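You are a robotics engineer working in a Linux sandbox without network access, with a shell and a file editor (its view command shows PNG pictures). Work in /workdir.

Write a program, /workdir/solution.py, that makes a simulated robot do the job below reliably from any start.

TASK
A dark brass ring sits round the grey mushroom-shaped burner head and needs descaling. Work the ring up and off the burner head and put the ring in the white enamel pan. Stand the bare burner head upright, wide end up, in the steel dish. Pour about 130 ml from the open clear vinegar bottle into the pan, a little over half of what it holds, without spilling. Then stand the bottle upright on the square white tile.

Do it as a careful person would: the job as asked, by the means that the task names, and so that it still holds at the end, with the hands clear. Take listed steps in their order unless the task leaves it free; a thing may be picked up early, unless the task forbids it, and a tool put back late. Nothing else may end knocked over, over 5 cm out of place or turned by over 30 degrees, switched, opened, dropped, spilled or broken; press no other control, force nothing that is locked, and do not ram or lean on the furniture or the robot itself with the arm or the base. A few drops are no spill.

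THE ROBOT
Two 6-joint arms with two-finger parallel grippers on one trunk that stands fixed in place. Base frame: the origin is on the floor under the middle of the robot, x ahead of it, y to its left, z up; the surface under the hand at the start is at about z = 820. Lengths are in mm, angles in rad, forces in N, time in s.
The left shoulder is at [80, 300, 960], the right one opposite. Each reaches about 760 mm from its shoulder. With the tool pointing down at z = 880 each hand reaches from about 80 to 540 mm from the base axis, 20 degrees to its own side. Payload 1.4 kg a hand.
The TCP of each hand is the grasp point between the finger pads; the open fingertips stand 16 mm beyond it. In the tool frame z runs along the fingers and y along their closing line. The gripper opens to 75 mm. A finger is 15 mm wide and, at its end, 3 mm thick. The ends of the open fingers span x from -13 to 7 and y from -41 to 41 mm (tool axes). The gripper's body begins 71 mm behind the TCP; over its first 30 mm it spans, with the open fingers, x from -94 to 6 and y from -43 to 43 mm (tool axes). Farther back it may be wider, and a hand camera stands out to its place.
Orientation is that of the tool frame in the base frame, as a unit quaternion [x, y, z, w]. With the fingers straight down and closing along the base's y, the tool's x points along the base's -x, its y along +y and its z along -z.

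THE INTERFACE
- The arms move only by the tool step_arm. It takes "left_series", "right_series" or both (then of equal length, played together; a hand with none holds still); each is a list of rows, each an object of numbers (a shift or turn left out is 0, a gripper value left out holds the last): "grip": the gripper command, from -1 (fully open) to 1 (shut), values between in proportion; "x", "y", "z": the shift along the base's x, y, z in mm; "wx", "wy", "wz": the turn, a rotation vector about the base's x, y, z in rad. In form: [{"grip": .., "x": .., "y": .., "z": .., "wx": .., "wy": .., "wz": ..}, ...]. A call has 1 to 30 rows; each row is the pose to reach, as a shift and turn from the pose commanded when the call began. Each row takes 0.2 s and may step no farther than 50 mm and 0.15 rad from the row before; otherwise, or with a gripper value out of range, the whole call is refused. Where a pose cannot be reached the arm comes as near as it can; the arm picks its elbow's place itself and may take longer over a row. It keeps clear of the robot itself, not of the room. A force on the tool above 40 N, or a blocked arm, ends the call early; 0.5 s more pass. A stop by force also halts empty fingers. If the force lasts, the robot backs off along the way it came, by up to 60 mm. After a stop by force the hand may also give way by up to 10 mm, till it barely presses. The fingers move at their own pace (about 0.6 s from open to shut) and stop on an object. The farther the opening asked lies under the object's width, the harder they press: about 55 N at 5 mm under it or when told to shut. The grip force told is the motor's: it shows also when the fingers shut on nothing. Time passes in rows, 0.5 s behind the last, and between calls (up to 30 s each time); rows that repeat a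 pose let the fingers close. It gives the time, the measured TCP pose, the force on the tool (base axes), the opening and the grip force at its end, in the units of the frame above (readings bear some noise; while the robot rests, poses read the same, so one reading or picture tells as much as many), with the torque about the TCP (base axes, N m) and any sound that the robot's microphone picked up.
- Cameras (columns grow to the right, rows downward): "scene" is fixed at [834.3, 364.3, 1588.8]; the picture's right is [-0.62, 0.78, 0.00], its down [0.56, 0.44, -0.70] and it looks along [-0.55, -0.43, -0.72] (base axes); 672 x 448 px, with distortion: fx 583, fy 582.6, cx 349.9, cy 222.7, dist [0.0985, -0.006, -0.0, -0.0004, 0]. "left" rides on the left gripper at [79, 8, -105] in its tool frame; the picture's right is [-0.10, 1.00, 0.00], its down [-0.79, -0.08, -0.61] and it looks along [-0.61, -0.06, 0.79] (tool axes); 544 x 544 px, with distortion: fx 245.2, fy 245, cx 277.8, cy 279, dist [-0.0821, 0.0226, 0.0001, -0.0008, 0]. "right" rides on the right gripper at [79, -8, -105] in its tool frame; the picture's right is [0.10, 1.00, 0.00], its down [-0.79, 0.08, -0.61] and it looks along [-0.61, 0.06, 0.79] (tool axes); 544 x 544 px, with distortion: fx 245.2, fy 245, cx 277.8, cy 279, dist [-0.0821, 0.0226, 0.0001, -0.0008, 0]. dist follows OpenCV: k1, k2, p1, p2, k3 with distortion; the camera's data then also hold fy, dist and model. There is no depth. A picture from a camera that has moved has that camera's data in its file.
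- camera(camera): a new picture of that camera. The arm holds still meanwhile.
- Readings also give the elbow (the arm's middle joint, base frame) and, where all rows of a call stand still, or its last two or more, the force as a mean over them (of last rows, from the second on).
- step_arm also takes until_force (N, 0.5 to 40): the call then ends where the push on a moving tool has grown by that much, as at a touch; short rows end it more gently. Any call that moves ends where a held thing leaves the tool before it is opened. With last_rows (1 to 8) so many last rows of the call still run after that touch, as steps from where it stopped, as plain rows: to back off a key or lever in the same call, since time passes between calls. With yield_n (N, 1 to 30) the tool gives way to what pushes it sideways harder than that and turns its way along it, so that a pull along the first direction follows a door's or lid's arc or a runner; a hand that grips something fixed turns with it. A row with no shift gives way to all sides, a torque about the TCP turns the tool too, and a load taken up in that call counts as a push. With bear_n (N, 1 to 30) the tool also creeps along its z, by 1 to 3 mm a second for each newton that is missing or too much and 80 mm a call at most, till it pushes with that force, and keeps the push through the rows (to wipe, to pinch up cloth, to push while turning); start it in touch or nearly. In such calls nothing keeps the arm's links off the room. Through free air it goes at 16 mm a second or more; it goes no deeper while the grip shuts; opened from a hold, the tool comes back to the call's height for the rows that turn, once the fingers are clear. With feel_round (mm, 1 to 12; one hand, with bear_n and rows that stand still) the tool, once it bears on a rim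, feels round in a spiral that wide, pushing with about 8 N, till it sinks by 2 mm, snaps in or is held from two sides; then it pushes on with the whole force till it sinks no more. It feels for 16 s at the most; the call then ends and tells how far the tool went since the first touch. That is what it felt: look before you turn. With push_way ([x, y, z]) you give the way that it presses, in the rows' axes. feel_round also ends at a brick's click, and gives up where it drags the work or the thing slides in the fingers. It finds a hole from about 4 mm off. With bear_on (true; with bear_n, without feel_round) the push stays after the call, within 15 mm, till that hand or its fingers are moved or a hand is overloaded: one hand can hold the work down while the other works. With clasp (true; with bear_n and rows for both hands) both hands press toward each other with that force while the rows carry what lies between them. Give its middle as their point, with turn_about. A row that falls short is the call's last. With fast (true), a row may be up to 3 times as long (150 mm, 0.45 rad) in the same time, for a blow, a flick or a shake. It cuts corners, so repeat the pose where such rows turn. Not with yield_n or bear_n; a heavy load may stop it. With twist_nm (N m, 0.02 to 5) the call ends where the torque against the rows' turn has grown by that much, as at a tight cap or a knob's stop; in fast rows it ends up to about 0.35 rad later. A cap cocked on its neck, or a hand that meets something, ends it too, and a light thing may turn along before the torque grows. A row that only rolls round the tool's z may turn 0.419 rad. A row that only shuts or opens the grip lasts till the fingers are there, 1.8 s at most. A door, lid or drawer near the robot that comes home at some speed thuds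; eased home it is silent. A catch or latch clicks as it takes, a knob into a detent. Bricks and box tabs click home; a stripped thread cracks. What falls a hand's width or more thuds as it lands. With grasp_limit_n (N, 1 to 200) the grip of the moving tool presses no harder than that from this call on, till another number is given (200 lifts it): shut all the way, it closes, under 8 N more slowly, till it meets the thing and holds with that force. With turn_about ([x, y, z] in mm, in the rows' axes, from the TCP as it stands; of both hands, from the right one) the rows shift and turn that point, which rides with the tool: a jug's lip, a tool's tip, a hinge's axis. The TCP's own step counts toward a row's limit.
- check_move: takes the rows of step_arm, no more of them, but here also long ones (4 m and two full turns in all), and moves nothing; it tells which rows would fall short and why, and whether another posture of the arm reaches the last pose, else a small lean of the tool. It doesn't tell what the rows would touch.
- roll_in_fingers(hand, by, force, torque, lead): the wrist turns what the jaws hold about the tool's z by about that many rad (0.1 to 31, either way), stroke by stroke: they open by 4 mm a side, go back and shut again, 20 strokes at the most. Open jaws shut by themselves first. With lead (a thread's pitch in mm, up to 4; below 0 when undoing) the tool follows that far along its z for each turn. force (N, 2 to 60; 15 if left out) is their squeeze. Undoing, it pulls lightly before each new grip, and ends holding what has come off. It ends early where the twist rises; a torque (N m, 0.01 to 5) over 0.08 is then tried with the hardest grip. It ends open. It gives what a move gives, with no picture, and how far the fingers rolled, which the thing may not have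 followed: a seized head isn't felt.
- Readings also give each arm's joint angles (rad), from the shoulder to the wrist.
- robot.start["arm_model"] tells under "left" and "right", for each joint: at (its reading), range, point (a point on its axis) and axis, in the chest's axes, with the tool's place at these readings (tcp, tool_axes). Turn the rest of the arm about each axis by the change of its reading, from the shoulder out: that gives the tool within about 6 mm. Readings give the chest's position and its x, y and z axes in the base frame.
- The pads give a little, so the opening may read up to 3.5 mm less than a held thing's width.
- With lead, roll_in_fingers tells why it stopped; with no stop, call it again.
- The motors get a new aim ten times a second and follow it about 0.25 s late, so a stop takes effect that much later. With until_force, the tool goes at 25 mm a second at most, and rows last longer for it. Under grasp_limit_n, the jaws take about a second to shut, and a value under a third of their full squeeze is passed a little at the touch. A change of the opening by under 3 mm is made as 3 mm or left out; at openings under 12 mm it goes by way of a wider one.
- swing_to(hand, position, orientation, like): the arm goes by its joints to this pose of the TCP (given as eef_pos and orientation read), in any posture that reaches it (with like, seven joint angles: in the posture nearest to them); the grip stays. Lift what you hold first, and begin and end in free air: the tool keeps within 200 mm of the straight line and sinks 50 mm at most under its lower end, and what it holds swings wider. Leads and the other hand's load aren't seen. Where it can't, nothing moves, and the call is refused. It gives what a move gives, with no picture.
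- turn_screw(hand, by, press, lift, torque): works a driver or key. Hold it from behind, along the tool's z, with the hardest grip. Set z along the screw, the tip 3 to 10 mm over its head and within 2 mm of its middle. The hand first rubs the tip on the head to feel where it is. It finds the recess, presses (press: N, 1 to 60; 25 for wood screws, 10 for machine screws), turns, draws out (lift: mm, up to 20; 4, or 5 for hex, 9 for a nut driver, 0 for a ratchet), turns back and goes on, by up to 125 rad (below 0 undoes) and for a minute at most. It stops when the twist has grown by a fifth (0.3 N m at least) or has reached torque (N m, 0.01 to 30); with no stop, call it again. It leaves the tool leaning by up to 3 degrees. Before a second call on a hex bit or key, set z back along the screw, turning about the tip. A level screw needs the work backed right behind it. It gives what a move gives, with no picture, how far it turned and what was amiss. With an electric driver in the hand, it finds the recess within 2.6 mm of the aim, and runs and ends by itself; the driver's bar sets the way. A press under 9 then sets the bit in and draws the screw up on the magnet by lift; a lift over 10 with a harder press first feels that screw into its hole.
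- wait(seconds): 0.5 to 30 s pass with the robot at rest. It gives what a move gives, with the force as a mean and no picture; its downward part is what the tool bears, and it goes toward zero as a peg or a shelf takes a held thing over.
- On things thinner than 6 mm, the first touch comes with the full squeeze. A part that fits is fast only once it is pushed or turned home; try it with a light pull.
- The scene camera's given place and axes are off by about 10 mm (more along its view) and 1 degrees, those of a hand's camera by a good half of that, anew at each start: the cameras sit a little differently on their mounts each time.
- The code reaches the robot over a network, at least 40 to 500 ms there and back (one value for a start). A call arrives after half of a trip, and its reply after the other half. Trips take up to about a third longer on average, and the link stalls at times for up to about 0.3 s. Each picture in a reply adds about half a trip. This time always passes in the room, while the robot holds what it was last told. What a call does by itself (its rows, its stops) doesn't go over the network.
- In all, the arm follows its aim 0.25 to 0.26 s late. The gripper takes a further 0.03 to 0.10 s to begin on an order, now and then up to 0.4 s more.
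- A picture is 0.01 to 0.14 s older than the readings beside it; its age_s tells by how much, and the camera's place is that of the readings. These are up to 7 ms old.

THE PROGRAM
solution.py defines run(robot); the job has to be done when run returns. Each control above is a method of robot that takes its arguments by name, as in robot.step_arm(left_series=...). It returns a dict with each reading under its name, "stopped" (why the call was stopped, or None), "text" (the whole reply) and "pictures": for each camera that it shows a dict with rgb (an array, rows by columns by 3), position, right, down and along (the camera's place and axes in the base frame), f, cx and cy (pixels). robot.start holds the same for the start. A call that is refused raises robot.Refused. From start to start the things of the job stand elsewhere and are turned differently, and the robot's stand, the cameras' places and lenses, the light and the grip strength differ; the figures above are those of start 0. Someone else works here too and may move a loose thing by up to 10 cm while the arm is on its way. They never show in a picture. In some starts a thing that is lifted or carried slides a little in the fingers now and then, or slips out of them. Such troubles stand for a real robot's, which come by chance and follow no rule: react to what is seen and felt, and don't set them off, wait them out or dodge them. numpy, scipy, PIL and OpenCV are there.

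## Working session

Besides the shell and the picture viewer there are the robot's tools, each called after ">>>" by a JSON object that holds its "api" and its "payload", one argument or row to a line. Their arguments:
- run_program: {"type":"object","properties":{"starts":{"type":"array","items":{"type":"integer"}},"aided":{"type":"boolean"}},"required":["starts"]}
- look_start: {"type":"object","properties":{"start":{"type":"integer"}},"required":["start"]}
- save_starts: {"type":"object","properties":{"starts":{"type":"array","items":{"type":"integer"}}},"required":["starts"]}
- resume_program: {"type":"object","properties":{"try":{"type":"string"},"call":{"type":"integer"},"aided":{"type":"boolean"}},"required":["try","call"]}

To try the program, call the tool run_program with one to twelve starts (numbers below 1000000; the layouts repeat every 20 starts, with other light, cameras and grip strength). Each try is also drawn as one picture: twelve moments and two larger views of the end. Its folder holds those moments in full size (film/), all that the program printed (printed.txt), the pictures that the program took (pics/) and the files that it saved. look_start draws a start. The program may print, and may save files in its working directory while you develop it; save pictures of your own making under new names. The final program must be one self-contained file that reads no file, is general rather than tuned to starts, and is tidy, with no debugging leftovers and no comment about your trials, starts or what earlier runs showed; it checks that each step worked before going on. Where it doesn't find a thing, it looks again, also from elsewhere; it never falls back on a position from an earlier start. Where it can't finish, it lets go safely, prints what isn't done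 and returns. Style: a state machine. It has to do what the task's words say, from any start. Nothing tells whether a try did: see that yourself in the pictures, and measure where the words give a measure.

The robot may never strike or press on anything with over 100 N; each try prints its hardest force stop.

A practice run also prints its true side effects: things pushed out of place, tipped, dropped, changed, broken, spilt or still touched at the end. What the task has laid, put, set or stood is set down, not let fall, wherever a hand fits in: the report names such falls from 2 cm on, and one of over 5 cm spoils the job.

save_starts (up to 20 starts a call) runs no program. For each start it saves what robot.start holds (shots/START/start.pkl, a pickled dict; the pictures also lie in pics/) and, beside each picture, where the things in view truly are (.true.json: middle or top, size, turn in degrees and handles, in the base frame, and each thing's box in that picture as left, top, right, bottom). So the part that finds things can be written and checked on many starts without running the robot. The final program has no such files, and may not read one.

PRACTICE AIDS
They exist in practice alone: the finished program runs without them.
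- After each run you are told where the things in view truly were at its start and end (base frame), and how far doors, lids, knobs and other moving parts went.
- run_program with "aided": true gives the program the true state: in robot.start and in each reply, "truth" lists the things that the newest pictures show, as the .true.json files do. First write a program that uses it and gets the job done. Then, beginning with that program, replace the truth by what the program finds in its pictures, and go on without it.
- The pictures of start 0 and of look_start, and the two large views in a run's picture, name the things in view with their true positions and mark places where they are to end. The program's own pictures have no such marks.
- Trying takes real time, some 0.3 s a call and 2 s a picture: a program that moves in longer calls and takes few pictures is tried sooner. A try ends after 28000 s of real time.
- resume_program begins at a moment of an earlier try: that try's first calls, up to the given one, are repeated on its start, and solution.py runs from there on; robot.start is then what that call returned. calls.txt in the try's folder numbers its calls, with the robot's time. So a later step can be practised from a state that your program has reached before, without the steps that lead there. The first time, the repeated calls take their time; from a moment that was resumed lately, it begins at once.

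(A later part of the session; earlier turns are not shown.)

```bash
cd /workdir; ls; wc -l p*.py; cat p1_vision.py
```

```text
__pycache__
ana1.py
ana10.py
ana11.py
ana12.py
ana13.py
ana14.py
ana2.py
ana3.py
ana4.py
ana5.py
ana6.py
ana7.py
ana8.py
ana9.py
build.sh
calls.py
core.py
dev.py
dev_main.py
dev_pour.py
dev_weigh.py
devwrap.py
holds.py
jumps.py
kin.py
layouts.py
levels.py
mont.py
p1_vision.py
p2_hand.py
p3_world.py
p4_job.py
pics
pourdata.py
rec.py
runs
shots
solution.py
start0
summ.py
t_plan.py
t_plan2.py
t_scene.py
tr.py
v
vis.py
  459 p1_vision.py
  214 p2_hand.py
  426 p3_world.py
  367 p4_job.py
   21 pourdata.py
 1487 total
"""Ring into the pan, burner head into the dish, vinegar into the pan, bottle onto the tile.

The things are found by fitting their outlines to the pictures. The same fits keep track of how
far each hand truly lies from its readings. The job itself is a state machine (class Job).
Lengths are in mm, angles in rad, all in the base frame unless said otherwise.
"""
import collections
import copy
import functools
import itertools

import cv2
import numpy as np
from scipy.ndimage import gaussian_filter1d
from scipy.spatial.distance import cdist
from scipy.spatial.transform import Rotation

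TABLE = 820.0
UP = np.array([0.0, 0.0, 1.0])
BENCH = ((300.0, 790.0), (-440.0, 330.0))       # where things are looked for: x range, y range

# Round things: convex parts, each a profile of (radius, height over the foot).
PROFILES = {
    "pan": [[(74.0, 4.0), (82.0, 55.0)]],
    "dish": [[(60.0, 0.0), (75.0, 42.0)]],
    "ring": [[(34.0, 0.0), (34.0, 35.3)]],
    "head": [[(20.0, 0.0), (20.0, 4.5)], [(8.0, 4.5), (8.0, 36.5)], [(24.0, 36.5), (24.0, 46.5)]],
    "bottle": [[(27.0, 1.0), (30.8, 5.0), (30.8, 115.0), (12.4, 152.0), (12.4, 175.0)]],
}
TILE_HALF = 45.0
RADIUS = {"pan": 82.0, "dish": 75.0, "ring": 34.0, "head": 24.0, "bottle": 31.0, "tile": 55.0}
HEIGHT = {"pan": 55.0, "dish": 42.0, "ring": 35.0, "head": 50.0, "bottle": 175.0, "tile": 6.0}
FLOOR = {"pan": 4.0, "dish": 14.0, "tile": 6.0}  # height at which other things stand on these

# What marks an outline: inside brighter, inside yellower, inside greener, any edge.
CUES = {"pan": (1, 0, 0, 0), "tile": (1, 0, 0, 0), "ring": (0, 1, 0, 0), "dish": (0, 0, 0, 1),
        "head": (0, 0, 0.2, 0.8), "bottle": (0, 0, 0.4, 0.6), "finger": (-1, 0, 0, 0)}

# Outline of a finger as its hand's camera sees it (tool frame, y from the pad's face).
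FINGER = np.array([(5.6, 27.8, -58.6), (5.6, 7.6, -9.2), (5.7, 2.9, 15.6), (5.7, 0.5, 18.4),
                   (-7.3, -0.2, 15.3), (-49.3, 2.0, -32.5)])


def turn(vector):
    return Rotation.from_rotvec(vector).as_matrix()


def turn_vector(matrix):
    return Rotation.from_matrix(matrix).as_rotvec()


def unit(v):
    return v / np.maximum(np.linalg.norm(v, axis=-1, keepdims=True), 1e-9)


def heading(angle):
    """Level unit vector(s) at this angle from the x axis."""
    return np.stack([np.cos(angle), np.sin(angle), np.zeros_like(angle)], -1)


def flat_distance(a, b):
    return np.linalg.norm((np.asarray(a) - b)[..., :2], axis=-1)


def bearing_of(v):
    return np.arctan2(v[1], v[0])


def jacobian(function, x, step=0.01):
    """Value and forward-difference Jacobian of a function."""
    value = function(x)
    return value, np.stack([(function(x + d) - value) / step for d in step * np.eye(len(x))], -1)


# ---------------------------------------------------------------------------------- shapes

class Thing:
    """A thing of the job: the middle of its foot (p) and its axes (R)."""

    def __init__(self, name, p, R=None):
        self.name = name
        self.p = np.array(p, float)
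        self.R = np.eye(3) if R is None else R

    def to_base(self, local):
        return local @ self.R.T + self.p

    def to_local(self, points):
        return (points - self.p) @ self.R

    def moved(self, p, R):
        """The same thing, seen from a frame in which the present one lies at this pose."""
        return Thing(self.name, R @ self.p + p, R @ self.R)

    def tilt(self):
        return np.arccos(np.clip(self.R[2, 2], -1, 1))

    def outline(self, eye, step):
        """Local points, tangents and outward directions of the edges that face the eye."""
        eye = self.to_local(eye)
        if self.name == "tile":
            pieces = self._tile_edges(step)
        else:
            pieces = [piece for profile in PROFILES[self.name]
                      for piece in self._round_edges(profile, eye, step)]
        return [np.vstack(column) for column in zip(*pieces)]

    @staticmethod
    def _tile_edges(step):
        along = np.arange(4 - TILE_HALF, TILE_HALF - 3, step)[:, None]
        ones = np.ones_like(along)
        for out in heading(np.arange(4) * np.pi / 2):
            tangent = np.cross(UP, out)
            yield TILE_HALF * out + along * tangent + HEIGHT["tile"] * UP, ones * tangent, ones * out

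    def _round_edges(self, profile, eye, step):
        distance, bearing = max(np.hypot(eye[0], eye[1]), 1.0), bearing_of(eye)
        is_stem = profile[0][0] < 10
        # A face shows where the cosine of the angle from the bearing is over its limit.
        limits = [-np.inf if eye[2] < profile[0][1] else np.inf]
        for (r0, z0), (r1, z1) in zip(profile, profile[1:]):
            limit = (r0 + (r1 - r0) / (z1 - z0) * (eye[2] - z0)) / distance
            limits.append(limit)
            count = int((z1 - z0) / step)
            if abs(limit) < 1 and count and self.name != "dish":
                share = (np.arange(count)[:, None] + 0.5) / count
                for out in heading(bearing + np.array([1, -1]) * np.arccos(limit)):
                    low, high = out * r0 + z0 * UP, out * r1 + z1 * UP
                    yield (low + share * (high - low), np.tile(unit(high - low), (count, 1)),
                           np.tile(out, (count, 1)))
        limits.append(-np.inf if eye[2] > profile[-1][1] else np.inf)
        middle = (profile[0][1] + profile[-1][1]) / 2
        for k, (r, z) in enumerate(profile):
            is_top = k == len(profile) - 1
            if is_stem or (self.name == "dish" and not is_top) or (r < 15 and not is_top):
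                continue
            angles = np.arange(0, 2 * np.pi, step / r)
            below, above = (np.cos(angles - bearing) > limits[k + j] for j in (0, 1))
            rim_shows = is_top and self.name in ("pan", "dish", "head")
            shown = below | above if rim_shows else below ^ above
            out = heading(angles[shown])
            points, tangents = out * r + z * UP, np.cross(UP, out)
            across = unit(np.cross(tangents, eye - points))
            across *= np.sign((across * (points - middle * UP)).sum(1))[:, None]
            yield points, tangents, np.where((below ^ above)[shown, None], across, out)

    def hides(self, points, eye, margin):
        """Which of the points this thing hides from the eye."""
        hidden = np.zeros(len(points), bool)
        start = self.to_local(points)
        way = self.to_local(eye) - start
        rise = np.where(abs(way[:, 2]) < 1e-6, 1e-6, way[:, 2])
        nearest = -(start * way)[:, :2].sum(1) / np.maximum((way[:, :2] ** 2).sum(1), 1e-9)
        for profile in PROFILES.get(self.name, ()):
            r, z = np.array(profile).T
            at_foot, at_top = (z[0] - start[:, 2]) / rise, (z[-1] - start[:, 2]) / rise
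            first = np.maximum(np.minimum(at_foot, at_top), 0)
            last = np.minimum(np.maximum(at_foot, at_top), 1)
            closest = start + way * np.clip(nearest, first, last)[:, None]
            hit = (first < last) & (flat_distance(closest, 0)
                                    < np.interp(closest[:, 2], z, r) + margin)
            if self.name in FLOOR:
                leaves = flat_distance(start + way * at_top[:, None], 0)
                by_wall = (start[:, 2] < z[-1]) & ((at_top < 0) | (leaves > r[-1] - 2 - margin))
                hit = np.where(flat_distance(start, 0) < r[-1] - 4, by_wall, hit)
            hidden |= hit
        return hidden

    def distance(self, points):
        """Distance of points from the thing's material, below 0 within it."""
        local = self.to_local(points)
        r, z = flat_distance(local, 0), local[..., 2]
        if self.name in ("pan", "dish"):
            wall_r, wall_z = np.array(PROFILES[self.name][0]).T
            aside = abs(r - np.interp(z, wall_z, wall_r) + 1) - 1
        elif self.name == "bottle":
            aside = r - np.interp(z, (115, 152), (31, 13))
        else:
            aside = r - RADIUS[self.name]
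        beyond = np.maximum(z - HEIGHT[self.name], -z)
        return np.where((aside > 0) & (beyond > 0), np.hypot(aside, beyond),
                        np.maximum(aside, beyond))


class Fingers(Thing):
    """The two fingers of a hand, in its tool frame."""

    def __init__(self, width):
        super().__init__("finger", np.zeros(3))
        self.width = width

    def outline(self, eye, step):
        pieces = []
        for side in (1, -1):
            corners = (FINGER + [0, self.width / 2, 0]) * [1, side, 1]
            for a, b in zip(corners, corners[1:]):
                count = max(1, int(np.linalg.norm(b - a) / (2 * step)))
                points = a + (np.arange(count)[:, None] + 0.5) / count * (b - a)
                pieces.append((points, np.tile(unit(b - a), (count, 1)),
                               side * unit(np.cross(b - a, eye - points))))
        return [np.vstack(column) for column in zip(*pieces)]


def rest_height(name, points, others):
    """Height of the foot of this thing, if it stands at these points."""
    z = np.full(np.shape(points)[:-1], TABLE)
    for other in others:
        if other.name in FLOOR and name not in FLOOR:
            z[flat_distance(points, other.p) < 0.8 * RADIUS[other.name]] = TABLE + FLOOR[other.name]
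    return z


# -------------------------------------------------------------------------------- pictures

class View:
    """A picture with its camera's place (p) and axes (R: right, down, along)."""

    def __init__(self, camera, picture):
        self.camera = camera
        self.p = np.array(picture["position"], float)
        self.R = Rotation.from_matrix(
            np.c_[picture["right"], picture["down"], picture["along"]]).as_matrix()
        self.focal = np.array([picture["f"], picture.get("fy", picture["f"])])
        self.centre = np.array([picture["cx"], picture["cy"]])
        self.dist = np.array(picture.get("dist", np.zeros(5)), float)
        self.image = cv2.GaussianBlur(np.asarray(picture["rgb"], np.float32) / 255, (0, 0), 0.7)
        self.free = np.zeros(self.image.shape[:2], np.uint8)     # pixels that show the room
        self.free[4:-4, 4:-4] = 1
        self.placed = None      # the camera's pose as a function of its error state
        self.blockers = []      # things in the hands, which may hide others
        self._maps = {}

    def pixels(self, seen):
        """Pixels of points given in the camera's axes."""
        depth = np.maximum(seen[..., 2], 1.0)
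        x, y = np.clip(seen[..., 0] / depth, -2, 2), np.clip(seen[..., 1] / depth, -2, 2)
        k1, k2, p1, p2, k3 = self.dist
        r2 = x * x + y * y
        gain = 1 + r2 * (k1 + r2 * (k2 + r2 * k3))
        return np.stack([x * gain + 2 * p1 * x * y + p2 * (r2 + 2 * x * x),
                         y * gain + 2 * p2 * x * y + p1 * (r2 + 2 * y * y)],
                        -1) * self.focal + self.centre

    def project(self, points):
        return self.pixels((points - self.p) @ self.R)

    def blank_out(self, points, margin):
        """Marks the pixels within the hull of these points as showing nothing of use."""
        points = points[(points - self.p) @ self.R[:, 2] > 20]
        if len(points) < 3:
            return
        hull = cv2.convexHull(np.rint(self.project(points)).astype(np.int32))
        cv2.fillConvexPoly(self.free, hull, 0)
        cv2.polylines(self.free, [hull], True, 0, 2 * margin)

    @staticmethod
    def nearest(image, uv):
        rows = np.clip(np.rint(uv[..., 1]), 0, image.shape[0] - 1).astype(int)
        columns = np.clip(np.rint(uv[..., 0]), 0, image.shape[1] - 1).astype(int)
        return image[rows, columns]

    def sample(self, uv):
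        """Colours at a two-dimensional array of pixels."""
        uv = uv.astype(np.float32)
        return cv2.remap(self.image, uv[..., 0], uv[..., 1], cv2.INTER_LINEAR,
                         borderMode=cv2.BORDER_REPLICATE)

    def edge_maps(self, blur):
        """Direction fields of the edges, two channels for each of the CUES."""
        if not self._maps:
            red, green, blue = np.log(self.image + 0.08).transpose(2, 0, 1)
            fields = []
            for channel, smooth, faint in (((red + green + blue) / 3, 0.6, 0.06),
                                           ((red + green) / 2 - blue, 1.0, 0.04),
                                           (green - red, 1.5, 0.01)):
                channel = cv2.GaussianBlur(channel, (0, 0), smooth)
                slope = (cv2.Sobel(channel, cv2.CV_32F, 1, 0)
                         + 1j * cv2.Sobel(channel, cv2.CV_32F, 0, 1)) / 8
                fields.append(-slope / np.hypot(abs(slope), faint))
                if len(fields) == 1:
                    any_edge = slope ** 2 / (abs(slope) ** 2 + 0.018 ** 2)
            parts = [part * self.free for f in fields + [any_edge] for part in (f.real, f.imag)]
            self._maps[0] = np.dstack(parts).astype(np.float32)
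        if blur not in self._maps:
            self._maps[blur] = np.dstack([cv2.GaussianBlur(half.copy(), (0, 0), blur)
                                          for half in np.split(self._maps[0], 2, axis=2)])
        return self._maps[blur]

    @staticmethod
    def cue_weights(name, normals):
        bright, yellow, green, edge = CUES[name]
        x, y = normals.T
        return np.c_[bright * normals, yellow * normals, green * normals,
                     edge * (x * x - y * y), edge * 2 * x * y].astype(np.float32)

    def agreement(self, uv, weights, blur):
        """How well edges lie under these pixels, from about 0 to 1, for each pixel."""
        return np.einsum("...nk,nk->...n", self.nearest(self.edge_maps(blur), uv), weights)

    def edges(self, thing, others=(), spacing=4.0, framed=True):
        """Local points and pixel normals of the visible outline, and the share of it they are."""
        step = np.clip(spacing * np.linalg.norm(thing.p - self.p) / self.focal[0], 1.5, 12.0)
        local, tangents, outward = thing.outline(self.p, step)
        points = thing.to_base(local)
        uv = self.project(points)
        normals = unit(self.project(thing.to_base(local + 0.3 * tangents)) - uv) @ [[0, -1], [1, 0]]
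        out = self.project(thing.to_base(local + 0.3 * outward)) - uv
        normals *= np.where((normals * out).sum(1) < 0, -1, 1)[:, None]
        shown = self.nearest(self.free, uv) > 0 if framed else np.ones(len(uv), bool)
        if thing.name == "head":
            shown &= ~thing.hides(thing.to_base(local + 1.5 * outward), self.p, 0.0)
        for other in [*others, *self.blockers]:
            if other.name != thing.name:
                shown &= ~other.hides(points, self.p, 2.0)
        return local[shown], normals[shown], shown.mean()

    def support(self, thing, others=()):
        """Agreement of the picture with the thing's visible outline, and the visible share."""
        local, normals, share = self.edges(thing, others)
        if len(local) < 8:
            return 0.0, 0.0
        uv = self.project(thing.to_base(local))
        return self.agreement(uv, self.cue_weights(thing.name, normals), 1.0).mean(), share

    def match(self, name, uv, normals, reach):
        """The best edge within reach of each pixel along its normal: its distance and a weight."""
        offsets = np.arange(-reach - 3, reach + 3.01, 0.5)
        line = uv[:, None] + offsets[:, None] * normals[:, None]
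        aside = (normals @ [[0, 1], [-1, 0]])[:, None]
        colour = sum(self.sample(line + k * aside) for k in (-1.5, 0, 1.5)) / 3

        def slope(values):
            return 2 * gaussian_filter1d(values, 1.4, axis=1, order=1)

        change, level = slope(colour), colour.mean((1, 2))[:, None] + 0.1
        if name == "ring":
            strength = -0.7 * slope((colour[..., :2].mean(2) - colour[..., 2])
                                    / (colour.mean(2) + 0.08))
        elif CUES[name][0]:
            strength = -CUES[name][0] * change.mean(2) / level
        else:
            strength = np.sqrt((change ** 2).mean(2)
                               + 9 * (change[..., 1] - change[..., 0]) ** 2) / level
        peaks = ((strength >= np.roll(strength, 1, 1)) & (strength > np.roll(strength, -1, 1))
                 & (abs(offsets) <= reach) & (strength > 0))
        merit = np.where(peaks, np.sqrt(abs(strength)) * np.exp(-0.5 * (offsets / reach) ** 2), -1)
        best, rows = np.clip(merit.argmax(1), 1, len(offsets) - 2), np.arange(len(uv))
        before, top, after = (strength[rows, best + k] for k in (-1, 0, 1))
        fine = 0.25 * np.clip((before - after) / np.minimum(before - 2 * top + after, -1e-9), -1, 1)
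        weight = np.where(peaks[rows, best], top ** 2 / (top ** 2 + 0.025 ** 2), 0.0)
        return offsets[best] + fine, weight


def fit(view, model, mean, covariance, others=()):
    """Lays outlines on a picture's edges, starting from a Gaussian belief about a state.

    model(state) gives the camera's pose and a list of things; the others only hide parts.
    Leaves the view at its fitted pose and returns the new mean and covariance.
    """
    root = np.linalg.cholesky(covariance)
    z, information = np.zeros(len(mean)), np.eye(len(mean))

    def outlines(spacing):
        (view.p, view.R), things = model(mean + root @ z)
        local, normals, _ = zip(*(view.edges(t, [*things, *others], spacing) for t in things))

        def pixels(state):
            (p, R), moved = model(mean + root @ state)
            return view.pixels((np.vstack([t.to_base(a) for t, a in zip(moved, local)]) - p) @ R)

        uv, slopes = jacobian(pixels, z)
        names = np.repeat([t.name for t in things], [len(a) for a in local])
        return names, uv, np.vstack(normals), slopes

    for reach in (None, 5.0, 3.0, 2.5):
        names, uv, normals, slopes = outlines(4.0 if reach else 6.0)
        if len(uv) < 10:
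            break
        J = np.einsum("nk,nks->ns", normals, slopes)
        if reach is None:
            weights = np.zeros((len(uv), 8), np.float32)
            for name in set(names):
                weights[names == name] = view.cue_weights(name, normals[names == name])
            ways = np.linalg.svd(J, full_matrices=False)[2][:8].T
            z = ways @ best_mixture(view, uv, slopes @ ways, weights)
            continue
        gaps, weights = np.zeros(len(uv)), np.zeros(len(uv))
        for name in set(names):
            own = names == name
            gaps[own], weights[own] = view.match(name, uv[own], normals[own], reach)
        change = np.zeros(len(z))
        for _ in range(5):
            weighted = J.T * weights / (1 + ((J @ change - gaps) / (0.25 * reach)) ** 2)
            information = np.eye(len(z)) + weighted @ J
            change = np.linalg.solve(information, weighted @ gaps - z)
        z = z + change
    view.p, view.R = model(mean + root @ z)[0]
    return mean + root @ z, root @ np.linalg.solve(information, root.T)


def best_mixture(view, uv, ways, weights):
    """Searches the mixture of some unit-normal ways of shifting pixels that lays them on edges."""
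    random = np.random.default_rng(0)

    def merit(tries, blur):
        shifted = uv + np.tensordot(tries, ways, (1, 2))
        return view.agreement(shifted, weights, blur).mean(1) * np.exp(-0.012 * (tries ** 2).sum(1))

    tries = 1.2 * random.normal(size=(2500, ways.shape[2]))
    tries[0] = 0
    for blur, spread in ((4.0, 0.35), (4.0, 0.2), (2.0, 0.15), (2.0, 0.08), (1.0, 0.05)):
        tries = np.repeat(tries[np.argsort(-merit(tries, blur))[:16]], 25, 0)
        tries += spread * random.normal(size=tries.shape) * (np.arange(400) % 25 > 0)[:, None]
    return tries[merit(tries, 1.0).argmax()]


def fit_free(view, thing, spread, others=()):
    """The thing as it fits the picture best, free to tilt and shift by about (rad, mm)."""
    camera, pivot = (view.p, view.R), thing.to_base(HEIGHT[thing.name] / 2 * UP)

    def model(x):
        Q = turn(x[:3])
        return camera, [thing.moved(pivot - Q @ pivot + x[3:], Q)]

    return model(fit(view, model, np.zeros(6), np.diag(np.repeat(spread, 3) ** 2), others)[0])[1][0]


def search(views, name, area, others, step=4.0):
    """The likeliest place of an upright thing within ((x0, x1), (y0, y1)), or None."""
    others = [other for other in others if other.name != name]
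    cell = np.arange(-28.0, 28.0, step) + step / 2
    cell = np.array([(x, y, 0.0) for x in cell for y in cell])
    yaws = np.radians(np.arange(0, 90, 7.5)) if name == "tile" else [0.0]
    axes = [np.arange(low + 28, high + 28, 56.0) for low, high in area]
    best, best_merit = None, 0.0
    for x, y, yaw in itertools.product(*axes, yaws):
        thing = Thing(name, (x, y, TABLE), turn(yaw * UP))
        shifts = cell + np.outer(rest_height(name, thing.p + cell, others) - TABLE, UP)
        total, shown = np.zeros(len(shifts)), np.zeros(len(shifts))
        for view in views:
            local, normals, _ = view.edges(thing, (), 6.0, framed=False)
            points = thing.to_base(local) + shifts[:, None]
            uv = view.project(points)
            free = view.nearest(view.free, uv) > 0
            if not free.any():
                continue
            for other in others:
                free &= ~other.hides(points.reshape(-1, 3), view.p, 2.0).reshape(free.shape)
            total += (view.agreement(uv, view.cue_weights(name, normals), 2.0) * free).mean(1)
            shown += free.mean(1)
        merit = total / (shown + 0.35)
        for other in others:
            if {name, other.name} != {"ring", "head"}:
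                room = 0.85 * (RADIUS[name] + RADIUS[other.name])
                merit[(flat_distance(thing.p + shifts, other.p) < room)
                      & (abs(TABLE + shifts[:, 2] - other.p[2]) < 1)] = 0
        if merit.max() > best_merit:
            best, best_merit = Thing(name, thing.p + shifts[merit.argmax()], thing.R), merit.max()
    return best
```

```bash
cd /workdir; cat p2_hand.py
```

```text
# ----------------------------------------------------------------------------------- hands

STICTION = np.radians([0.19, 0.39, 0.37, 0.31, 0.28, 0.23])     # lead that gets a joint moving
STIFFNESS = np.array([80e3, 80e3, 80e3, 10e3, 10e3, 10e3])      # N mm per rad
WEIGHT = {"ring": 0.6, "head": 1.0, "bottle": 2.5}              # N
OPEN = 75.0
SQUEEZE = 80.0          # N; under a limit the fingers close gently
FINGER_EDGES = [[(6, 2, 17), (6, 8, -9), (6, 28, -58), (6, 28, -71)], [(6, 0, 17), (6, 0, -71)],
                [(-7, 2, 16), (-85, 26, -62), (-85, 0, -71)]]
BODY = np.array(list(itertools.product((-94, -60, -27, 6), (-43, -14, 14, 43), (-71, -101))), float)
LINK_RADIUS = 45.0


class Trouble(Exception):
    """A step did not go as planned."""


def spaced(corners, step):
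    """Points along a chain of lines, no farther apart than the step."""
    corners = np.array(corners, float)
    return np.vstack([np.linspace(a, b, 1 + int(np.ceil(np.linalg.norm(b - a) / step)))
                      for a, b in zip(corners, corners[1:])])


def tool_axes(bearing, pitch):
    """Fingers pointing at this bearing and this far under the level, the camera below them."""
    along = np.cos(pitch) * heading(bearing) - np.sin(pitch) * UP
    across = heading(bearing + np.pi / 2)
    return np.c_[np.cross(across, along), across, along]


def between(start, goal, share):
    (p0, R0), (p1, R1) = start, goal
    return p0 + share * (p1 - p0), turn(share * turn_vector(R1 @ R0.T)) @ R0


def gap(start, goal):
    """Distance and angle between two poses."""
    return np.linalg.norm(goal[0] - start[0]), np.linalg.norm(turn_vector(goal[1] @ start[1].T))


class Arm:
    """The kinematics of one arm."""

    def __init__(self, model, chest):
        self.used = [k for k, axis in enumerate(model["axis"]) if np.linalg.norm(axis) > 0.5]
        self.rest, self.range, points, axes = (np.array(model[key], float)[self.used]
                                               for key in ("at", "range", "point", "axis"))
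        self.points, self.axes = points + chest, unit(axes)
        upper, fore = unit(np.diff(self.points[1:4], axis=0))
        self.range[2, 0] = self.rest[2] - np.arccos(upper @ fore) + 0.22    # keep the elbow bent
        self.tool = (np.array(model["tcp"]) + chest,
                     Rotation.from_matrix(np.transpose(model["tool_axes"])).as_matrix())

    def chain(self, q):
        """The tool's pose and a point and the axis of each joint."""
        R, shift = np.eye(3), np.zeros(3)
        points, axes = np.empty((6, 3)), np.empty((6, 3))
        for k, Q in enumerate(turn(self.axes * (q - self.rest)[:, None])):
            points[k], axes[k] = R @ self.points[k] + shift, R @ self.axes[k]
            R = R @ Q
            shift = points[k] - R @ self.points[k]
        return R @ self.tool[0] + shift, R @ self.tool[1], points, axes

    def pose(self, q):
        return self.chain(q)[:2]

    def solve(self, pose, q):
        """Joint angles near q for this pose, or None if it is out of reach."""
        for _ in range(25):
            p, R, points, axes = self.chain(q)
            error = np.r_[pose[0] - p, 200 * turn_vector(pose[1] @ R.T)]
            if np.linalg.norm(error) < 0.1:
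                return q
            J = np.vstack([np.cross(axes, p - points).T, 200 * axes.T])
            step = J.T @ np.linalg.solve(J @ J.T + 25 * np.eye(6), error)
            step *= min(1.0, 0.4 / abs(step).max())
            q = np.clip(q + step, self.range[:, 0] + 0.03, self.range[:, 1] - 0.03)
        return None

    def sag(self, q, weight):
        """How far the joints give way under a weight in the hand."""
        p, _, points, axes = self.chain(q)
        return -weight * np.cross(axes, p - points)[:, 2] / STIFFNESS


class Hand:
    """One arm with its gripper. Its poses are the true ones, as far as the cameras tell."""

    def __init__(self, robot, side, on_reply):
        self.robot, self.side, self.on_reply = robot, side, on_reply
        self.sign = 1.0 if side == "left" else -1.0
        self.arm = Arm(robot.start["arm_model"][side], np.array(robot.start["chest position"]))
        self.base = self.arm.points[0] * [1, 1, 0]
        self.error = np.zeros(9)    # true minus read: six joint angles and a shift
        self.mount = None           # the camera's pose in the tool frame
        self.held = None            # the thing in the fingers, in the tool frame
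        self.weight = 0.0           # the load that the commands allow for
        self.read(robot.start)
        self.aim = self.q           # joint angles of the commanded pose
        self.lean = np.zeros(6)     # side of its friction band that each joint was pushed to

    def read(self, reply):
        self.q = np.array(reply[self.side + "_joint angles"], float)[self.arm.used]
        self.width = reply[self.side + "_grip_width"]

    def pose_at(self, q, error):
        p, R = self.arm.pose(q + error[:6])
        return p + error[6:], R

    def pose(self):
        return self.pose_at(self.q, self.error)

    def joints(self, pose, near=None):
        """The readings at which the tool truly has this pose, or None."""
        near = self.q if near is None else near
        q = self.arm.solve((pose[0] - self.error[6:], pose[1]), near + self.error[:6])
        return None if q is None else q - self.error[:6]

    def bearing(self, point):
        return bearing_of(point - self.base)

    def station(self, radius, inward, z, pitch, swivel=0.0):
        """A pose given about the arm's own base, with angles in degrees toward the middle."""
        bearing, swivel = -self.sign * np.radians([inward, swivel])
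        return (self.base + radius * heading(bearing) + z * UP,
                tool_axes(bearing + swivel, np.radians(pitch)))

    def finger_points(self, width):
        points = np.vstack([spaced(edge, 12.0) for edge in FINGER_EDGES]) + [0, width / 2, 0]
        return [points, points * [1, -1, 1]]

    def balls(self, width, held):
        """Centres in the tool frame and radii of balls that stand for the hand and its load."""
        camera = np.array([82.0, 8 * self.sign, -111.0])
        groups = [(np.vstack([*self.finger_points(width), BODY]), 0.0), (camera[None], 20.0),
                  (spaced([(10, 0, -125), camera], 20.0), 10.0),
                  (spaced([(-44, 0, -110), (-44, 0, -190)], 27.0), 40.0)]
        if held:
            radius, rim = RADIUS[held.name], heading(np.arange(12) * np.pi / 6)
            circles = [(radius, 0), (radius, HEIGHT[held.name])] if held.name != "bottle" else [
                (radius, 0), (radius, 40), (radius, 80), (radius, 115), (13, 152), (13, 175)]
            groups.append((held.to_base(np.vstack([r * rim + z * UP for r, z in circles])), 0.0))
        return (np.vstack([points for points, _ in groups]),
                np.concatenate([np.full(len(points), radius) for points, radius in groups]))

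    def link_points(self, q):
        return spaced(self.arm.chain(q)[2][1:5], 40.0)

    def follow(self, poses, weight=None, trimmed=False):
        """Moves through the poses, one a row, leading each joint by its friction and load.

        A trimmed move also keeps whatever further lead the joints have at its start.
        """
        weight = self.weight if weight is None else weight
        q, lean, aims = self.q, self.lean, [self.aim]
        bias = trimmed * (self.aim - q - STICTION * lean + self.arm.sag(q, self.weight))
        for k, pose in enumerate(poses):
            before, q = q, self.joints(pose, q)
            if q is None:
                raise Trouble(f"the {self.side} hand cannot reach its aim")
            lean = np.where(abs(q - before) > 0.001, np.sign(q - before), lean)
            load = np.interp(k + 1, (0, min(4, len(poses))), (self.weight, weight))
            aim = q + STICTION * lean - self.arm.sag(q, load) + bias
            shift, angle = gap(self.arm.pose(aims[-1]), self.arm.pose(aim))
            aims.extend(np.linspace(aims[-1], aim, 2 + int(max(shift / 42, angle / 0.12)))[1:])
        self.lean, self.weight = lean, weight
        for first in range(1, len(aims), 30):
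            p0, R0 = self.arm.pose(self.aim)
            self.send([dict(zip(("x", "y", "z", "wx", "wy", "wz"),
                                map(float, np.r_[p - p0, turn_vector(R @ R0.T)])))
                       for p, R in map(self.arm.pose, aims[first:first + 30])])
            self.aim = aims[first:first + 30][-1]

    def send(self, rows, **options):
        try:
            reply = self.robot.step_arm(**{self.side + "_series": rows}, **options)
        except self.robot.Refused as refusal:
            raise Trouble(f"a move was refused: {refusal}") from refusal
        self.on_reply(reply)
        if reply["stopped"]:
            # The command is now where the arm stopped, and a load has drawn the arm below that.
            sag = self.arm.sag(self.q, self.weight if self.width > 10 else 0.0)
            self.lean = np.clip(sag / STICTION, -1, 1)
            self.aim = self.q + STICTION * self.lean - sag
            raise Trouble(reply["stopped"])

    def glide(self, waypoints, speed=120.0, weight=None):
        """Moves in straight lines, easing in and out of each waypoint."""
        poses, start = [], self.pose()
        for goal in waypoints:
            shift, angle = gap(start, goal)
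            count = 2 + int(max(shift, 250 * angle) / (0.2 * speed))
            shares = (1 - np.cos(np.pi * np.arange(1, count + 1) / count)) / 2
            poses += [between(start, goal, share) for share in shares]
            start = goal
        self.follow(poses, weight)

    def settle(self, pose, tolerance=1.5):
        """Corrects what the soft joints have left of a move."""
        for _ in range(4):
            shift, angle = gap(self.pose(), pose)
            if max(shift, 120 * angle) < tolerance:
                return
            self.follow([between(self.pose(), pose, 0.6), pose], trimmed=True)

    def shut(self):
        self.send([{"grip": 1.0}] * 2, grasp_limit_n=SQUEEZE)

    def open(self):
        self.held = None
        self.send([{"grip": -1.0}] * 2)
```

```bash
cd /workdir; cat p3_world.py
```

```text
# ----------------------------------------------------------------------------------- world

NAMES = ("pan", "ring", "head", "tile", "dish", "bottle")
SLOTS = {"left": slice(0, 9), "right": slice(9, 18), "scene": slice(18, 24),
         **{name: slice(24 + 3 * k, 27 + 3 * k) for k, name in enumerate(NAMES)}}
HAND_SPREAD = np.r_[np.radians([0.7, 0.5, 0.5, 1.5, 1.5, 1.5]), 2.0, 2.0, 3.0]
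HAND_DRIFT = np.r_[np.radians([0.03, 0.05, 0.05, 0.15, 0.15, 0.15]), 0.6, 0.6, 0.6]
SCENE_SPREAD = np.r_[np.radians([1.0, 1.0, 1.0]), 12.0, 12.0, 12.0]
THING_DRIFT = np.array([0.6, 0.6, 0.005])
SURE = {"pan": 0.55, "ring": 0.38, "head": 0.3, "tile": 0.55, "dish": 0.4, "bottle": 0.25}
REFUTED = 0.8           # share of SURE under which a known thing is doubted
CUBE = np.array(list(itertools.product((-1.0, 1.0), repeat=3)))


class World:
    """One Gaussian belief about the errors of hands and cameras and the places of the things."""

    def __init__(self, robot):
        self.robot = robot
        self.hands = {side: Hand(robot, side, self.read) for side in ("left", "right")}
        self.mean = np.zeros(24 + 3 * len(NAMES))
        self.covariance = np.diag(np.r_[HAND_SPREAD, HAND_SPREAD, SCENE_SPREAD,
                                        np.ones(3 * len(NAMES))] ** 2)
        self.heights = {}       # foot height of each thing that has been found
        self.doubted = set()    # things that are no longer seen where they were
        self.views = {}         # the last view of each camera
        self.mounts = {side: [] for side in self.hands}
        self.given_mount = {}
        for side in self.hands:
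            view = View(side, robot.start["pictures"][side])
            R = Rotation.from_quat(robot.start[side + "_orientation"]).as_matrix()
            self.given_mount[side] = ((view.p - robot.start[side + "_eef_pos"]) @ R, R.T @ view.R)
            self.find_mount(view)

    def read(self, reply):
        for hand in self.hands.values():
            hand.read(reply)

    def other(self, hand):
        return self.hands["left" if hand.side == "right" else "right"]

    def thing(self, name, state=None):
        x, y, yaw = (self.mean if state is None else state)[SLOTS[name]]
        return Thing(name, (x, y, self.heights[name]), turn(yaw * UP) if name == "tile" else None)

    def things(self, state=None, doubted=True):
        return [self.thing(name, state) for name in self.heights
                if doubted or name not in self.doubted]

    def knows(self, name):
        return name in self.heights and name not in self.doubted

    def put(self, thing, spread):
        slot = SLOTS[thing.name]
        self.mean[slot] = *thing.p[:2], bearing_of(thing.R[:, 0])
        self.covariance[slot, :] = self.covariance[:, slot] = 0
        self.covariance[slot, slot] = np.diag([spread ** 2, spread ** 2, 0.01])
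        self.heights[thing.name] = float(rest_height(thing.name, thing.p, self.things()))
        self.doubted.discard(thing.name)

    def take_up(self, name):
        """Strikes a thing that has been gripped; what stood within it may have been pushed."""
        thing = self.thing(name)
        del self.heights[name]
        self.doubted.discard(name)
        if name == "ring" and not self.knows("head"):
            self.put(Thing("head", thing.p), 5.0)
        elif name == "ring" and flat_distance(self.thing("head").p, thing.p) < RADIUS["ring"]:
            self.put(Thing("head", thing.p), 5.0)

    def lose(self, thing):
        """Notes where a thing has left the fingers."""
        self.put(thing, 30.0)
        self.doubted.add(thing.name)

    def find_mount(self, view):
        """Tells from the outline of the fingers how a hand's camera truly sits."""
        hand, (p, R) = self.hands[view.camera], self.given_mount[view.camera]
        fingers = Fingers(hand.width)

        def model(x):
            return (p + x[3:], R @ turn(x[:3])), [fingers]

        spread = np.array([0.006, 0.006, 0.006, 5.0, 3.0, 5.0])
        self.mounts[hand.side].append(fit(view, model, np.zeros(6), np.diag(spread ** 2))[0])
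        hand.mount = model(np.median(self.mounts[hand.side], 0))[0]

    def picture(self, camera):
        """A new view, with the robot's own parts blanked out."""
        picture = self.robot.camera(camera=camera)["pictures"][camera]
        view, slot = View(camera, picture), SLOTS[camera]
        if camera == "scene":
            p0, R0 = view.p, view.R
            view.placed = lambda x: (p0 + x[slot][3:], R0 @ turn(x[slot][:3]))
        else:
            owner = self.hands[camera]
            if not owner.held and len(self.mounts[camera]) < 3:
                self.find_mount(View(camera, picture))
            q, mount = owner.q, owner.mount

            def placed(x):
                p, R = owner.pose_at(q, x[slot])
                return p + R @ mount[0], R @ mount[1]

            view.placed = placed
        view.p, view.R = view.placed(self.mean)
        for hand in self.hands.values():
            p, R = hand.pose()
            for part in (*hand.finger_points(hand.width), BODY):
                view.blank_out(part @ R.T + p, 4)
            if hand.side != camera:
                joints = np.vstack([hand.arm.chain(hand.q)[2][1:5], p + R @ (-44, 0, -120)])
                for ends in zip(joints, joints[1:]):
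                    view.blank_out(np.vstack([end + 32 * CUBE for end in ends]), 4)
                view.blank_out(p + (hand.mount[0] + 18 * CUBE) @ R.T, 4)
            if hand.held:
                view.blockers.append(hand.held.moved(p, R))
        self.views[camera] = view
        return view

    def absorb(self, views):
        """The belief after these views; the stored one stays as it is."""
        drift = np.r_[HAND_DRIFT, HAND_DRIFT, 0.02 * SCENE_SPREAD, np.tile(THING_DRIFT, len(NAMES))]
        mean, covariance = self.mean, self.covariance + np.diag(drift ** 2)
        if self.things(doubted=False):
            for view in views:
                mean, covariance = fit(view, lambda x: (view.placed(x), self.things(x, False)),
                                       mean, covariance)
        return mean, covariance

    def evidence(self, name, views, state):
        """Mean support for a thing in the views, and how many whole outlines they show of it."""
        things = self.things(state, False)
        marks = []
        for view in views:
            view.p, view.R = view.placed(state)
            marks.append(view.support(self.thing(name, state), things))
        support, share = np.array(marks).T
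        return support @ share / max(share.sum(), 1e-6), share.sum()

    def look(self, cameras, sought=NAMES):
        """Takes pictures, checks the known things in them and searches for missing ones."""
        views = [self.picture(camera) for camera in cameras]
        belief = self.absorb(views)
        evidence = {t.name: self.evidence(t.name, views, belief[0]) for t in self.things(None, False)}
        gone = {name for name, (support, seen) in evidence.items()
                if seen > 0.3 and support < REFUTED * SURE[name]}
        if gone:
            self.doubted |= gone
            belief = self.absorb(views)
        in_hand = [hand.held.name for hand in self.hands.values() if hand.held]
        for name in sought:
            if not self.knows(name) and name not in in_hand:
                belief = self.seek(name, views, belief)
        self.mean, self.covariance = belief
        for side, hand in self.hands.items():
            hand.error = self.mean[SLOTS[side]].copy()
        for view in views:
            view.p, view.R = view.placed(self.mean)

    def seek(self, name, views, belief):
        """Searches near a thing's last place, then everywhere. Returns the belief after that."""
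        areas = [BENCH]
        if name in self.heights:
            areas.insert(0, [(c - 140, c + 140) for c in self.thing(name).p[:2]])
        elif name == "head" and self.knows("ring"):
            areas.insert(0, [(c - 28, c + 28) for c in self.thing("ring", belief[0]).p[:2]])
        for area in areas:
            for view in views:
                view.p, view.R = view.placed(belief[0])
            found = search(views, name, area, self.things(belief[0], False))
            if found is None:
                continue
            before = copy.deepcopy((self.mean, self.covariance, self.heights, self.doubted))
            self.put(found, 15.0 if len(self.heights) < 2 else 6.0)
            self.heights[name] = found.p[2]
            trial = self.absorb(views)
            support, seen = self.evidence(name, views, trial[0])
            if seen > 0.25 * len(views) and support > SURE[name] + 0.03:
                return trial
            self.mean, self.covariance, self.heights, self.doubted = before
        return belief

    def glance(self, camera, name):
        """A view laid on the things that stand flat and firm, or None if this one is gone."""
        view = self.picture(camera)
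        p, R = view.p, view.R
        marks = [thing for thing in self.things(doubted=False) if thing.name in FLOOR]
        fit(view, lambda x: ((p + x[3:], R @ turn(x[:3])), marks), np.zeros(6),
            np.diag(np.repeat((0.008, 3.0), 3) ** 2))
        return view if view.support(self.thing(name), marks)[0] > REFUTED * SURE[name] else None

    def check_hold(self, hand):
        """Measures in the hand's last view how the held thing lies in the fingers."""
        view, (p, R) = self.views[hand.side], hand.pose()
        thing = fit_free(view, hand.held.moved(p, R), (0.06, 4.0))
        if view.support(thing)[0] > SURE[thing.name]:
            hand.held = thing.moved(-p @ R, R.T)


# -------------------------------------------------------------------------------- planning

# How each thing is taken: height of the grip over its foot, how far beyond the TCP that point
# lies, pitches of the hand in degrees (the preferred one first), distance from which the hand
# moves in, and lift.
Grasp = collections.namedtuple("Grasp", "height beyond pitches standoff lift")
GRASPS = {"ring": Grasp(26.0, 7.0, (50, 55, 45, 40, 35), 55.0, 75.0),
          "head": Grasp(33.0, 2.0, (50, 55, 60, 45, 40, 35), 50.0, 55.0),
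          "bottle": Grasp(85.0, -2.0, (20, 15, 10), 65.0, 60.0)}
SWIVELS = np.radians([0, -10, 10, -20, 20, -30, 30, -40, 40, -50, 50])
ROOM = 18.0             # clearance that is thought ample
CLUTTER = 75.0          # height over the table that the tipped bottle keeps


def planned_hold(name, pitch):
    """The thing in the tool frame as it should lie after a grasp at this pitch."""
    grasp, R = GRASPS[name], tool_axes(0.0, np.radians(pitch))
    return Thing(name, R.T @ (-grasp.height * UP) + [0, 0, grasp.beyond], R.T)


def holding_pose(held, foot, bearing, tip=np.zeros(3)):
    """The tool's pose that stands the held thing at foot, then tips it about there."""
    axis = held.R[:, 2]
    ahead = unit(UP - axis[2] * axis)
    R = turn(tip) @ turn(bearing * UP) @ np.array([ahead, np.cross(axis, ahead), axis])
    return foot - R @ held.p, R


def facing(R):
    """The bearing of a hand whose fingers point ahead or down."""
    return bearing_of(R[:, 2] - R[:, 0])


def shifted(pose, back=0.0, up=0.0):
    """The pose moved level against the way the fingers point, and up."""
    p, R = pose
    return p - back * heading(facing(R)) + up * UP, R


def within_reach(hand, pose):
    """The pose, with the fingers raised toward the level as far as is needed to reach it."""
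    p, R = pose
    for angle in np.radians(np.arange(0, 19, 3)):
        eased = p, turn(-angle * heading(facing(R) + np.pi / 2)) @ R
        if hand.joints(shifted(eased, back=-6.0)) is not None:
            return eased
    return pose


def pouring_pose(hand, pan, way, tilt):
    """The tool's pose that holds the bottle at this tilt with its mouth over the pan."""
    bearing, twist, rise = way
    tip = hand.sign * tilt * heading(bearing)
    axis = turn(tip) @ UP
    z = max(CLUTTER + HEIGHT["bottle"] * axis[2] + RADIUS["bottle"] * np.sin(tilt),
            112 + rise + 125 * axis[2])
    mouth = pan.p + 12 * hand.sign * heading(bearing + np.pi / 2) + z * UP
    return holding_pose(hand.held, mouth - HEIGHT["bottle"] * axis, bearing - hand.sign * twist, tip)


class Planner:
    """Chooses poses and ways that keep a hand clear of the things and of the other arm."""

    def __init__(self, world):
        self.world = world

    def room(self, hand, poses, width=OPEN, held=None, ignored=()):
        """The clearance at each of the poses; far below 0 from the first one out of reach on."""
        other = self.world.other(hand)
        other_points, other_radii = self.solid(other, other.balls(other.width, other.held),
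                                               other.pose(), other.q)
        things = [thing for thing in self.world.things() if thing.name not in ignored]
        balls, q = hand.balls(width, held), hand.q
        rooms = np.full(len(poses), -1000.0)
        for k, pose in enumerate(poses):
            q = hand.joints(pose, q)
            if q is None:
                break
            points, radii = self.solid(hand, balls, pose, q)
            distances = [points[:, 2] - TABLE, (cdist(points, other_points) - other_radii).min(1) - 15,
                         *(thing.distance(points) for thing in things)]
            rooms[k] = (np.min(distances, 0) - radii).min()
        return rooms

    @staticmethod
    def solid(hand, balls, pose, q):
        links = hand.link_points(q)
        return (np.vstack([balls[0] @ pose[1].T + pose[0], links]),
                np.r_[balls[1], np.full(len(links), LINK_RADIUS)])

    def best(self, options):
        """Of (cost, function that gives the clearance, result): the best merit and result."""
        best = -np.inf, None
        for cost, room, result in sorted(options, key=lambda option: option[0]):
            if ROOM - cost <= best[0]:
                break
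            best = max(best, (min(room(), ROOM) - cost, result), key=lambda pair: pair[0])
        return best

    def pick(self, hand, name, pitch):
        """Merit and bearing of the best way to take a thing at this pitch."""
        held, foot = planned_hold(name, pitch), self.world.thing(name).p
        standoff = GRASPS[name].standoff

        def room(bearing):
            pose = holding_pose(held, foot, bearing)
            poses = [shifted(pose, back, up) for back, up in
                     ((standoff, 10), (standoff / 2, 5), (-8, 0), (0, 25))]
            ignored = (name, "head") if name == "ring" else (name,)
            return self.room(hand, poses, ignored=ignored).min()

        bearings = hand.bearing(foot) + SWIVELS
        return self.best((6 * abs(swivel), functools.partial(room, bearing), bearing)
                         for swivel, bearing in zip(SWIVELS, bearings))

    def place(self, hand, held, target):
        """Merit, and offset, bearing and tip, of the best way to stand a thing on its target."""
        foot = self.world.thing(target).p + FLOOR[target] * UP
        toward = hand.bearing(foot)

        def room(offset, bearing, tip):
            pose = holding_pose(held, foot + offset, bearing, tip)
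            poses = [shifted(pose, -4), *([shifted(pose, 70)] if held.name == "bottle" else [])]
            return self.room(hand, poses, ignored=(held.name,)).min()

        options = []
        for swivel, nearer, angle in itertools.product(
                SWIVELS, (0, 8) if target == "tile" else (0, 10, 20),
                np.radians((0, 5, 10) if held.name == "ring" else (0,))):
            way = (RADIUS[held.name] * np.sin(angle) * UP - nearer * heading(toward), toward + swivel,
                   -angle * heading(toward + swivel + np.pi / 2))
            options.append((6 * abs(swivel) + (1.0 if target == "tile" else 0.15) * nearer + 30 * angle,
                            functools.partial(room, *way), way))
        return self.best(options)

    def grasp(self, name, target):
        """The hand, pitch and bearing that serve best to take a thing and set it down again."""
        best = -np.inf, None
        usual = "left" if self.world.thing(target).p[1] > 0 else "right"
        for (rank, pitch), hand in itertools.product(enumerate(GRASPS[name].pitches),
                                                     self.world.hands.values()):
            cost = 0.4 * rank + (hand.side != usual)
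            merit, bearing = self.pick(hand, name, pitch)
            if merit - cost > best[0]:
                merit = min(merit, self.place(hand, planned_hold(name, pitch), target)[0])
                best = max(best, (merit - cost, (hand, pitch, bearing)), key=lambda pair: pair[0])
        if best[0] < -15:
            raise Trouble(f"no hand can bring the {name} to the {target}")
        return best[1]

    def pour(self, hand):
        """Bearing of the tipping axis, twist of the hand about the bottle, and extra height."""
        pan = self.world.thing("pan")

        def room(way):
            poses = [pouring_pose(hand, pan, way, tilt)
                     for tilt in np.radians((0, 20, 40, 60, 75, 85, 92, 100))]
            farther = poses[-2][0] + 8 * heading(hand.bearing(pan.p)), poses[-2][1]
            return self.room(hand, [*poses, farther], hand.width, hand.held).min()

        ways = [(hand.bearing(pan.p) + swivel, twist, rise) for swivel, twist, rise
                in itertools.product(SWIVELS, np.radians((20, 10, 0)), (0, 12, 24))]
        merit, way = self.best((6 * abs(way[0] - hand.bearing(pan.p)) + 0.2 * way[2] - way[1],
                                functools.partial(room, way), way) for way in ways)
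        if merit < -5:
            raise Trouble("the bottle cannot be tipped over the pan")
        return way

    def watch(self, hand):
        """A pose from which this hand's camera looks into the pan, well clear of the other hand."""
        middle = self.world.thing("pan").p + 25 * UP
        options = []
        for swivel, distance, slope in itertools.product(SWIVELS, (260, 290, 320, 360),
                                                         np.radians((44, 38))):
            bearing = hand.bearing(middle) + swivel
            R = tool_axes(bearing, slope + np.radians(10))
            eye = middle + distance * (np.sin(slope) * UP - np.cos(slope) * heading(bearing))
            pose = eye - R @ hand.mount[0], R
            options.append((3 * abs(swivel) + 0.03 * distance - 10 * slope,
                            lambda pose=pose: self.room(hand, [pose])[0] - 15, pose))
        return self.best(options)[1]

    def free_spot(self, hand):
        """The nearest place on the bare table where the held thing can be stood."""
        foot = hand.held.moved(*hand.pose()).p * [1, 1, 0] + TABLE * UP
        bearing = facing(hand.pose()[1])
        options = []
        for distance, way in itertools.product((0, 40, 80, 120, 160), heading(np.arange(8) * np.pi / 4)):
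            spot = foot + distance * way
            pose = holding_pose(hand.held, spot, bearing)
            options.append((0.05 * distance, lambda spot=spot, pose=pose: min(
                self.room(hand, [pose])[0],
                *(flat_distance(spot, t.p) - RADIUS[t.name] - RADIUS[hand.held.name]
                  for t in self.world.things())), spot))
        return self.best(options)[1]

    def route(self, hand, goal, ignored=()):
        """Waypoints from where the hand is to the goal."""
        start = hand.pose()
        options = [[goal]]
        for rise, pull in itertools.product((0, 35, 70, 110, 150), (0, 70, 140, 210)):
            level = max(start[0][2], goal[0][2]) + rise
            middle = between(start, goal, 0.5)
            over = [shifted(pose, back, level - pose[0][2])
                    for pose, back in ((start, 0), (middle, pull), (goal, 0))]
            options.append([over[1], goal])
            options.append([over[0], over[1], over[2], goal] if pull else [over[0], over[2], goal])
        options.sort(key=lambda way: sum(gap(a, b)[0] + 30 for a, b in zip([start] + way, way)))
        best = -np.inf, None
        for way in options:
            way = [within_reach(hand, pose) for pose in way[:-1]] + [goal]
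            poses = [between(a, b, share) for a, b in zip([start] + way, way)
                     for share in np.linspace(0, 1, 2 + int(gap(a, b)[0] / 20))]
            rooms = self.room(hand, poses, hand.width, hand.held, ignored)
            points = np.array([p for p, _ in poses])
            needed = np.minimum(*(rooms[end] - 2 + 0.2 * np.linalg.norm(points - points[end], axis=1)
                                  for end in (0, -1)))
            merit = (rooms - np.minimum(needed, ROOM)).min() if rooms[-1] > -1000 else -np.inf
            best = max(best, (merit, way), key=lambda pair: pair[0])
            if merit >= 0:
                break
        if best[0] < -10:
            raise Trouble(f"the {hand.side} hand has no free way")
        return best[1]
```

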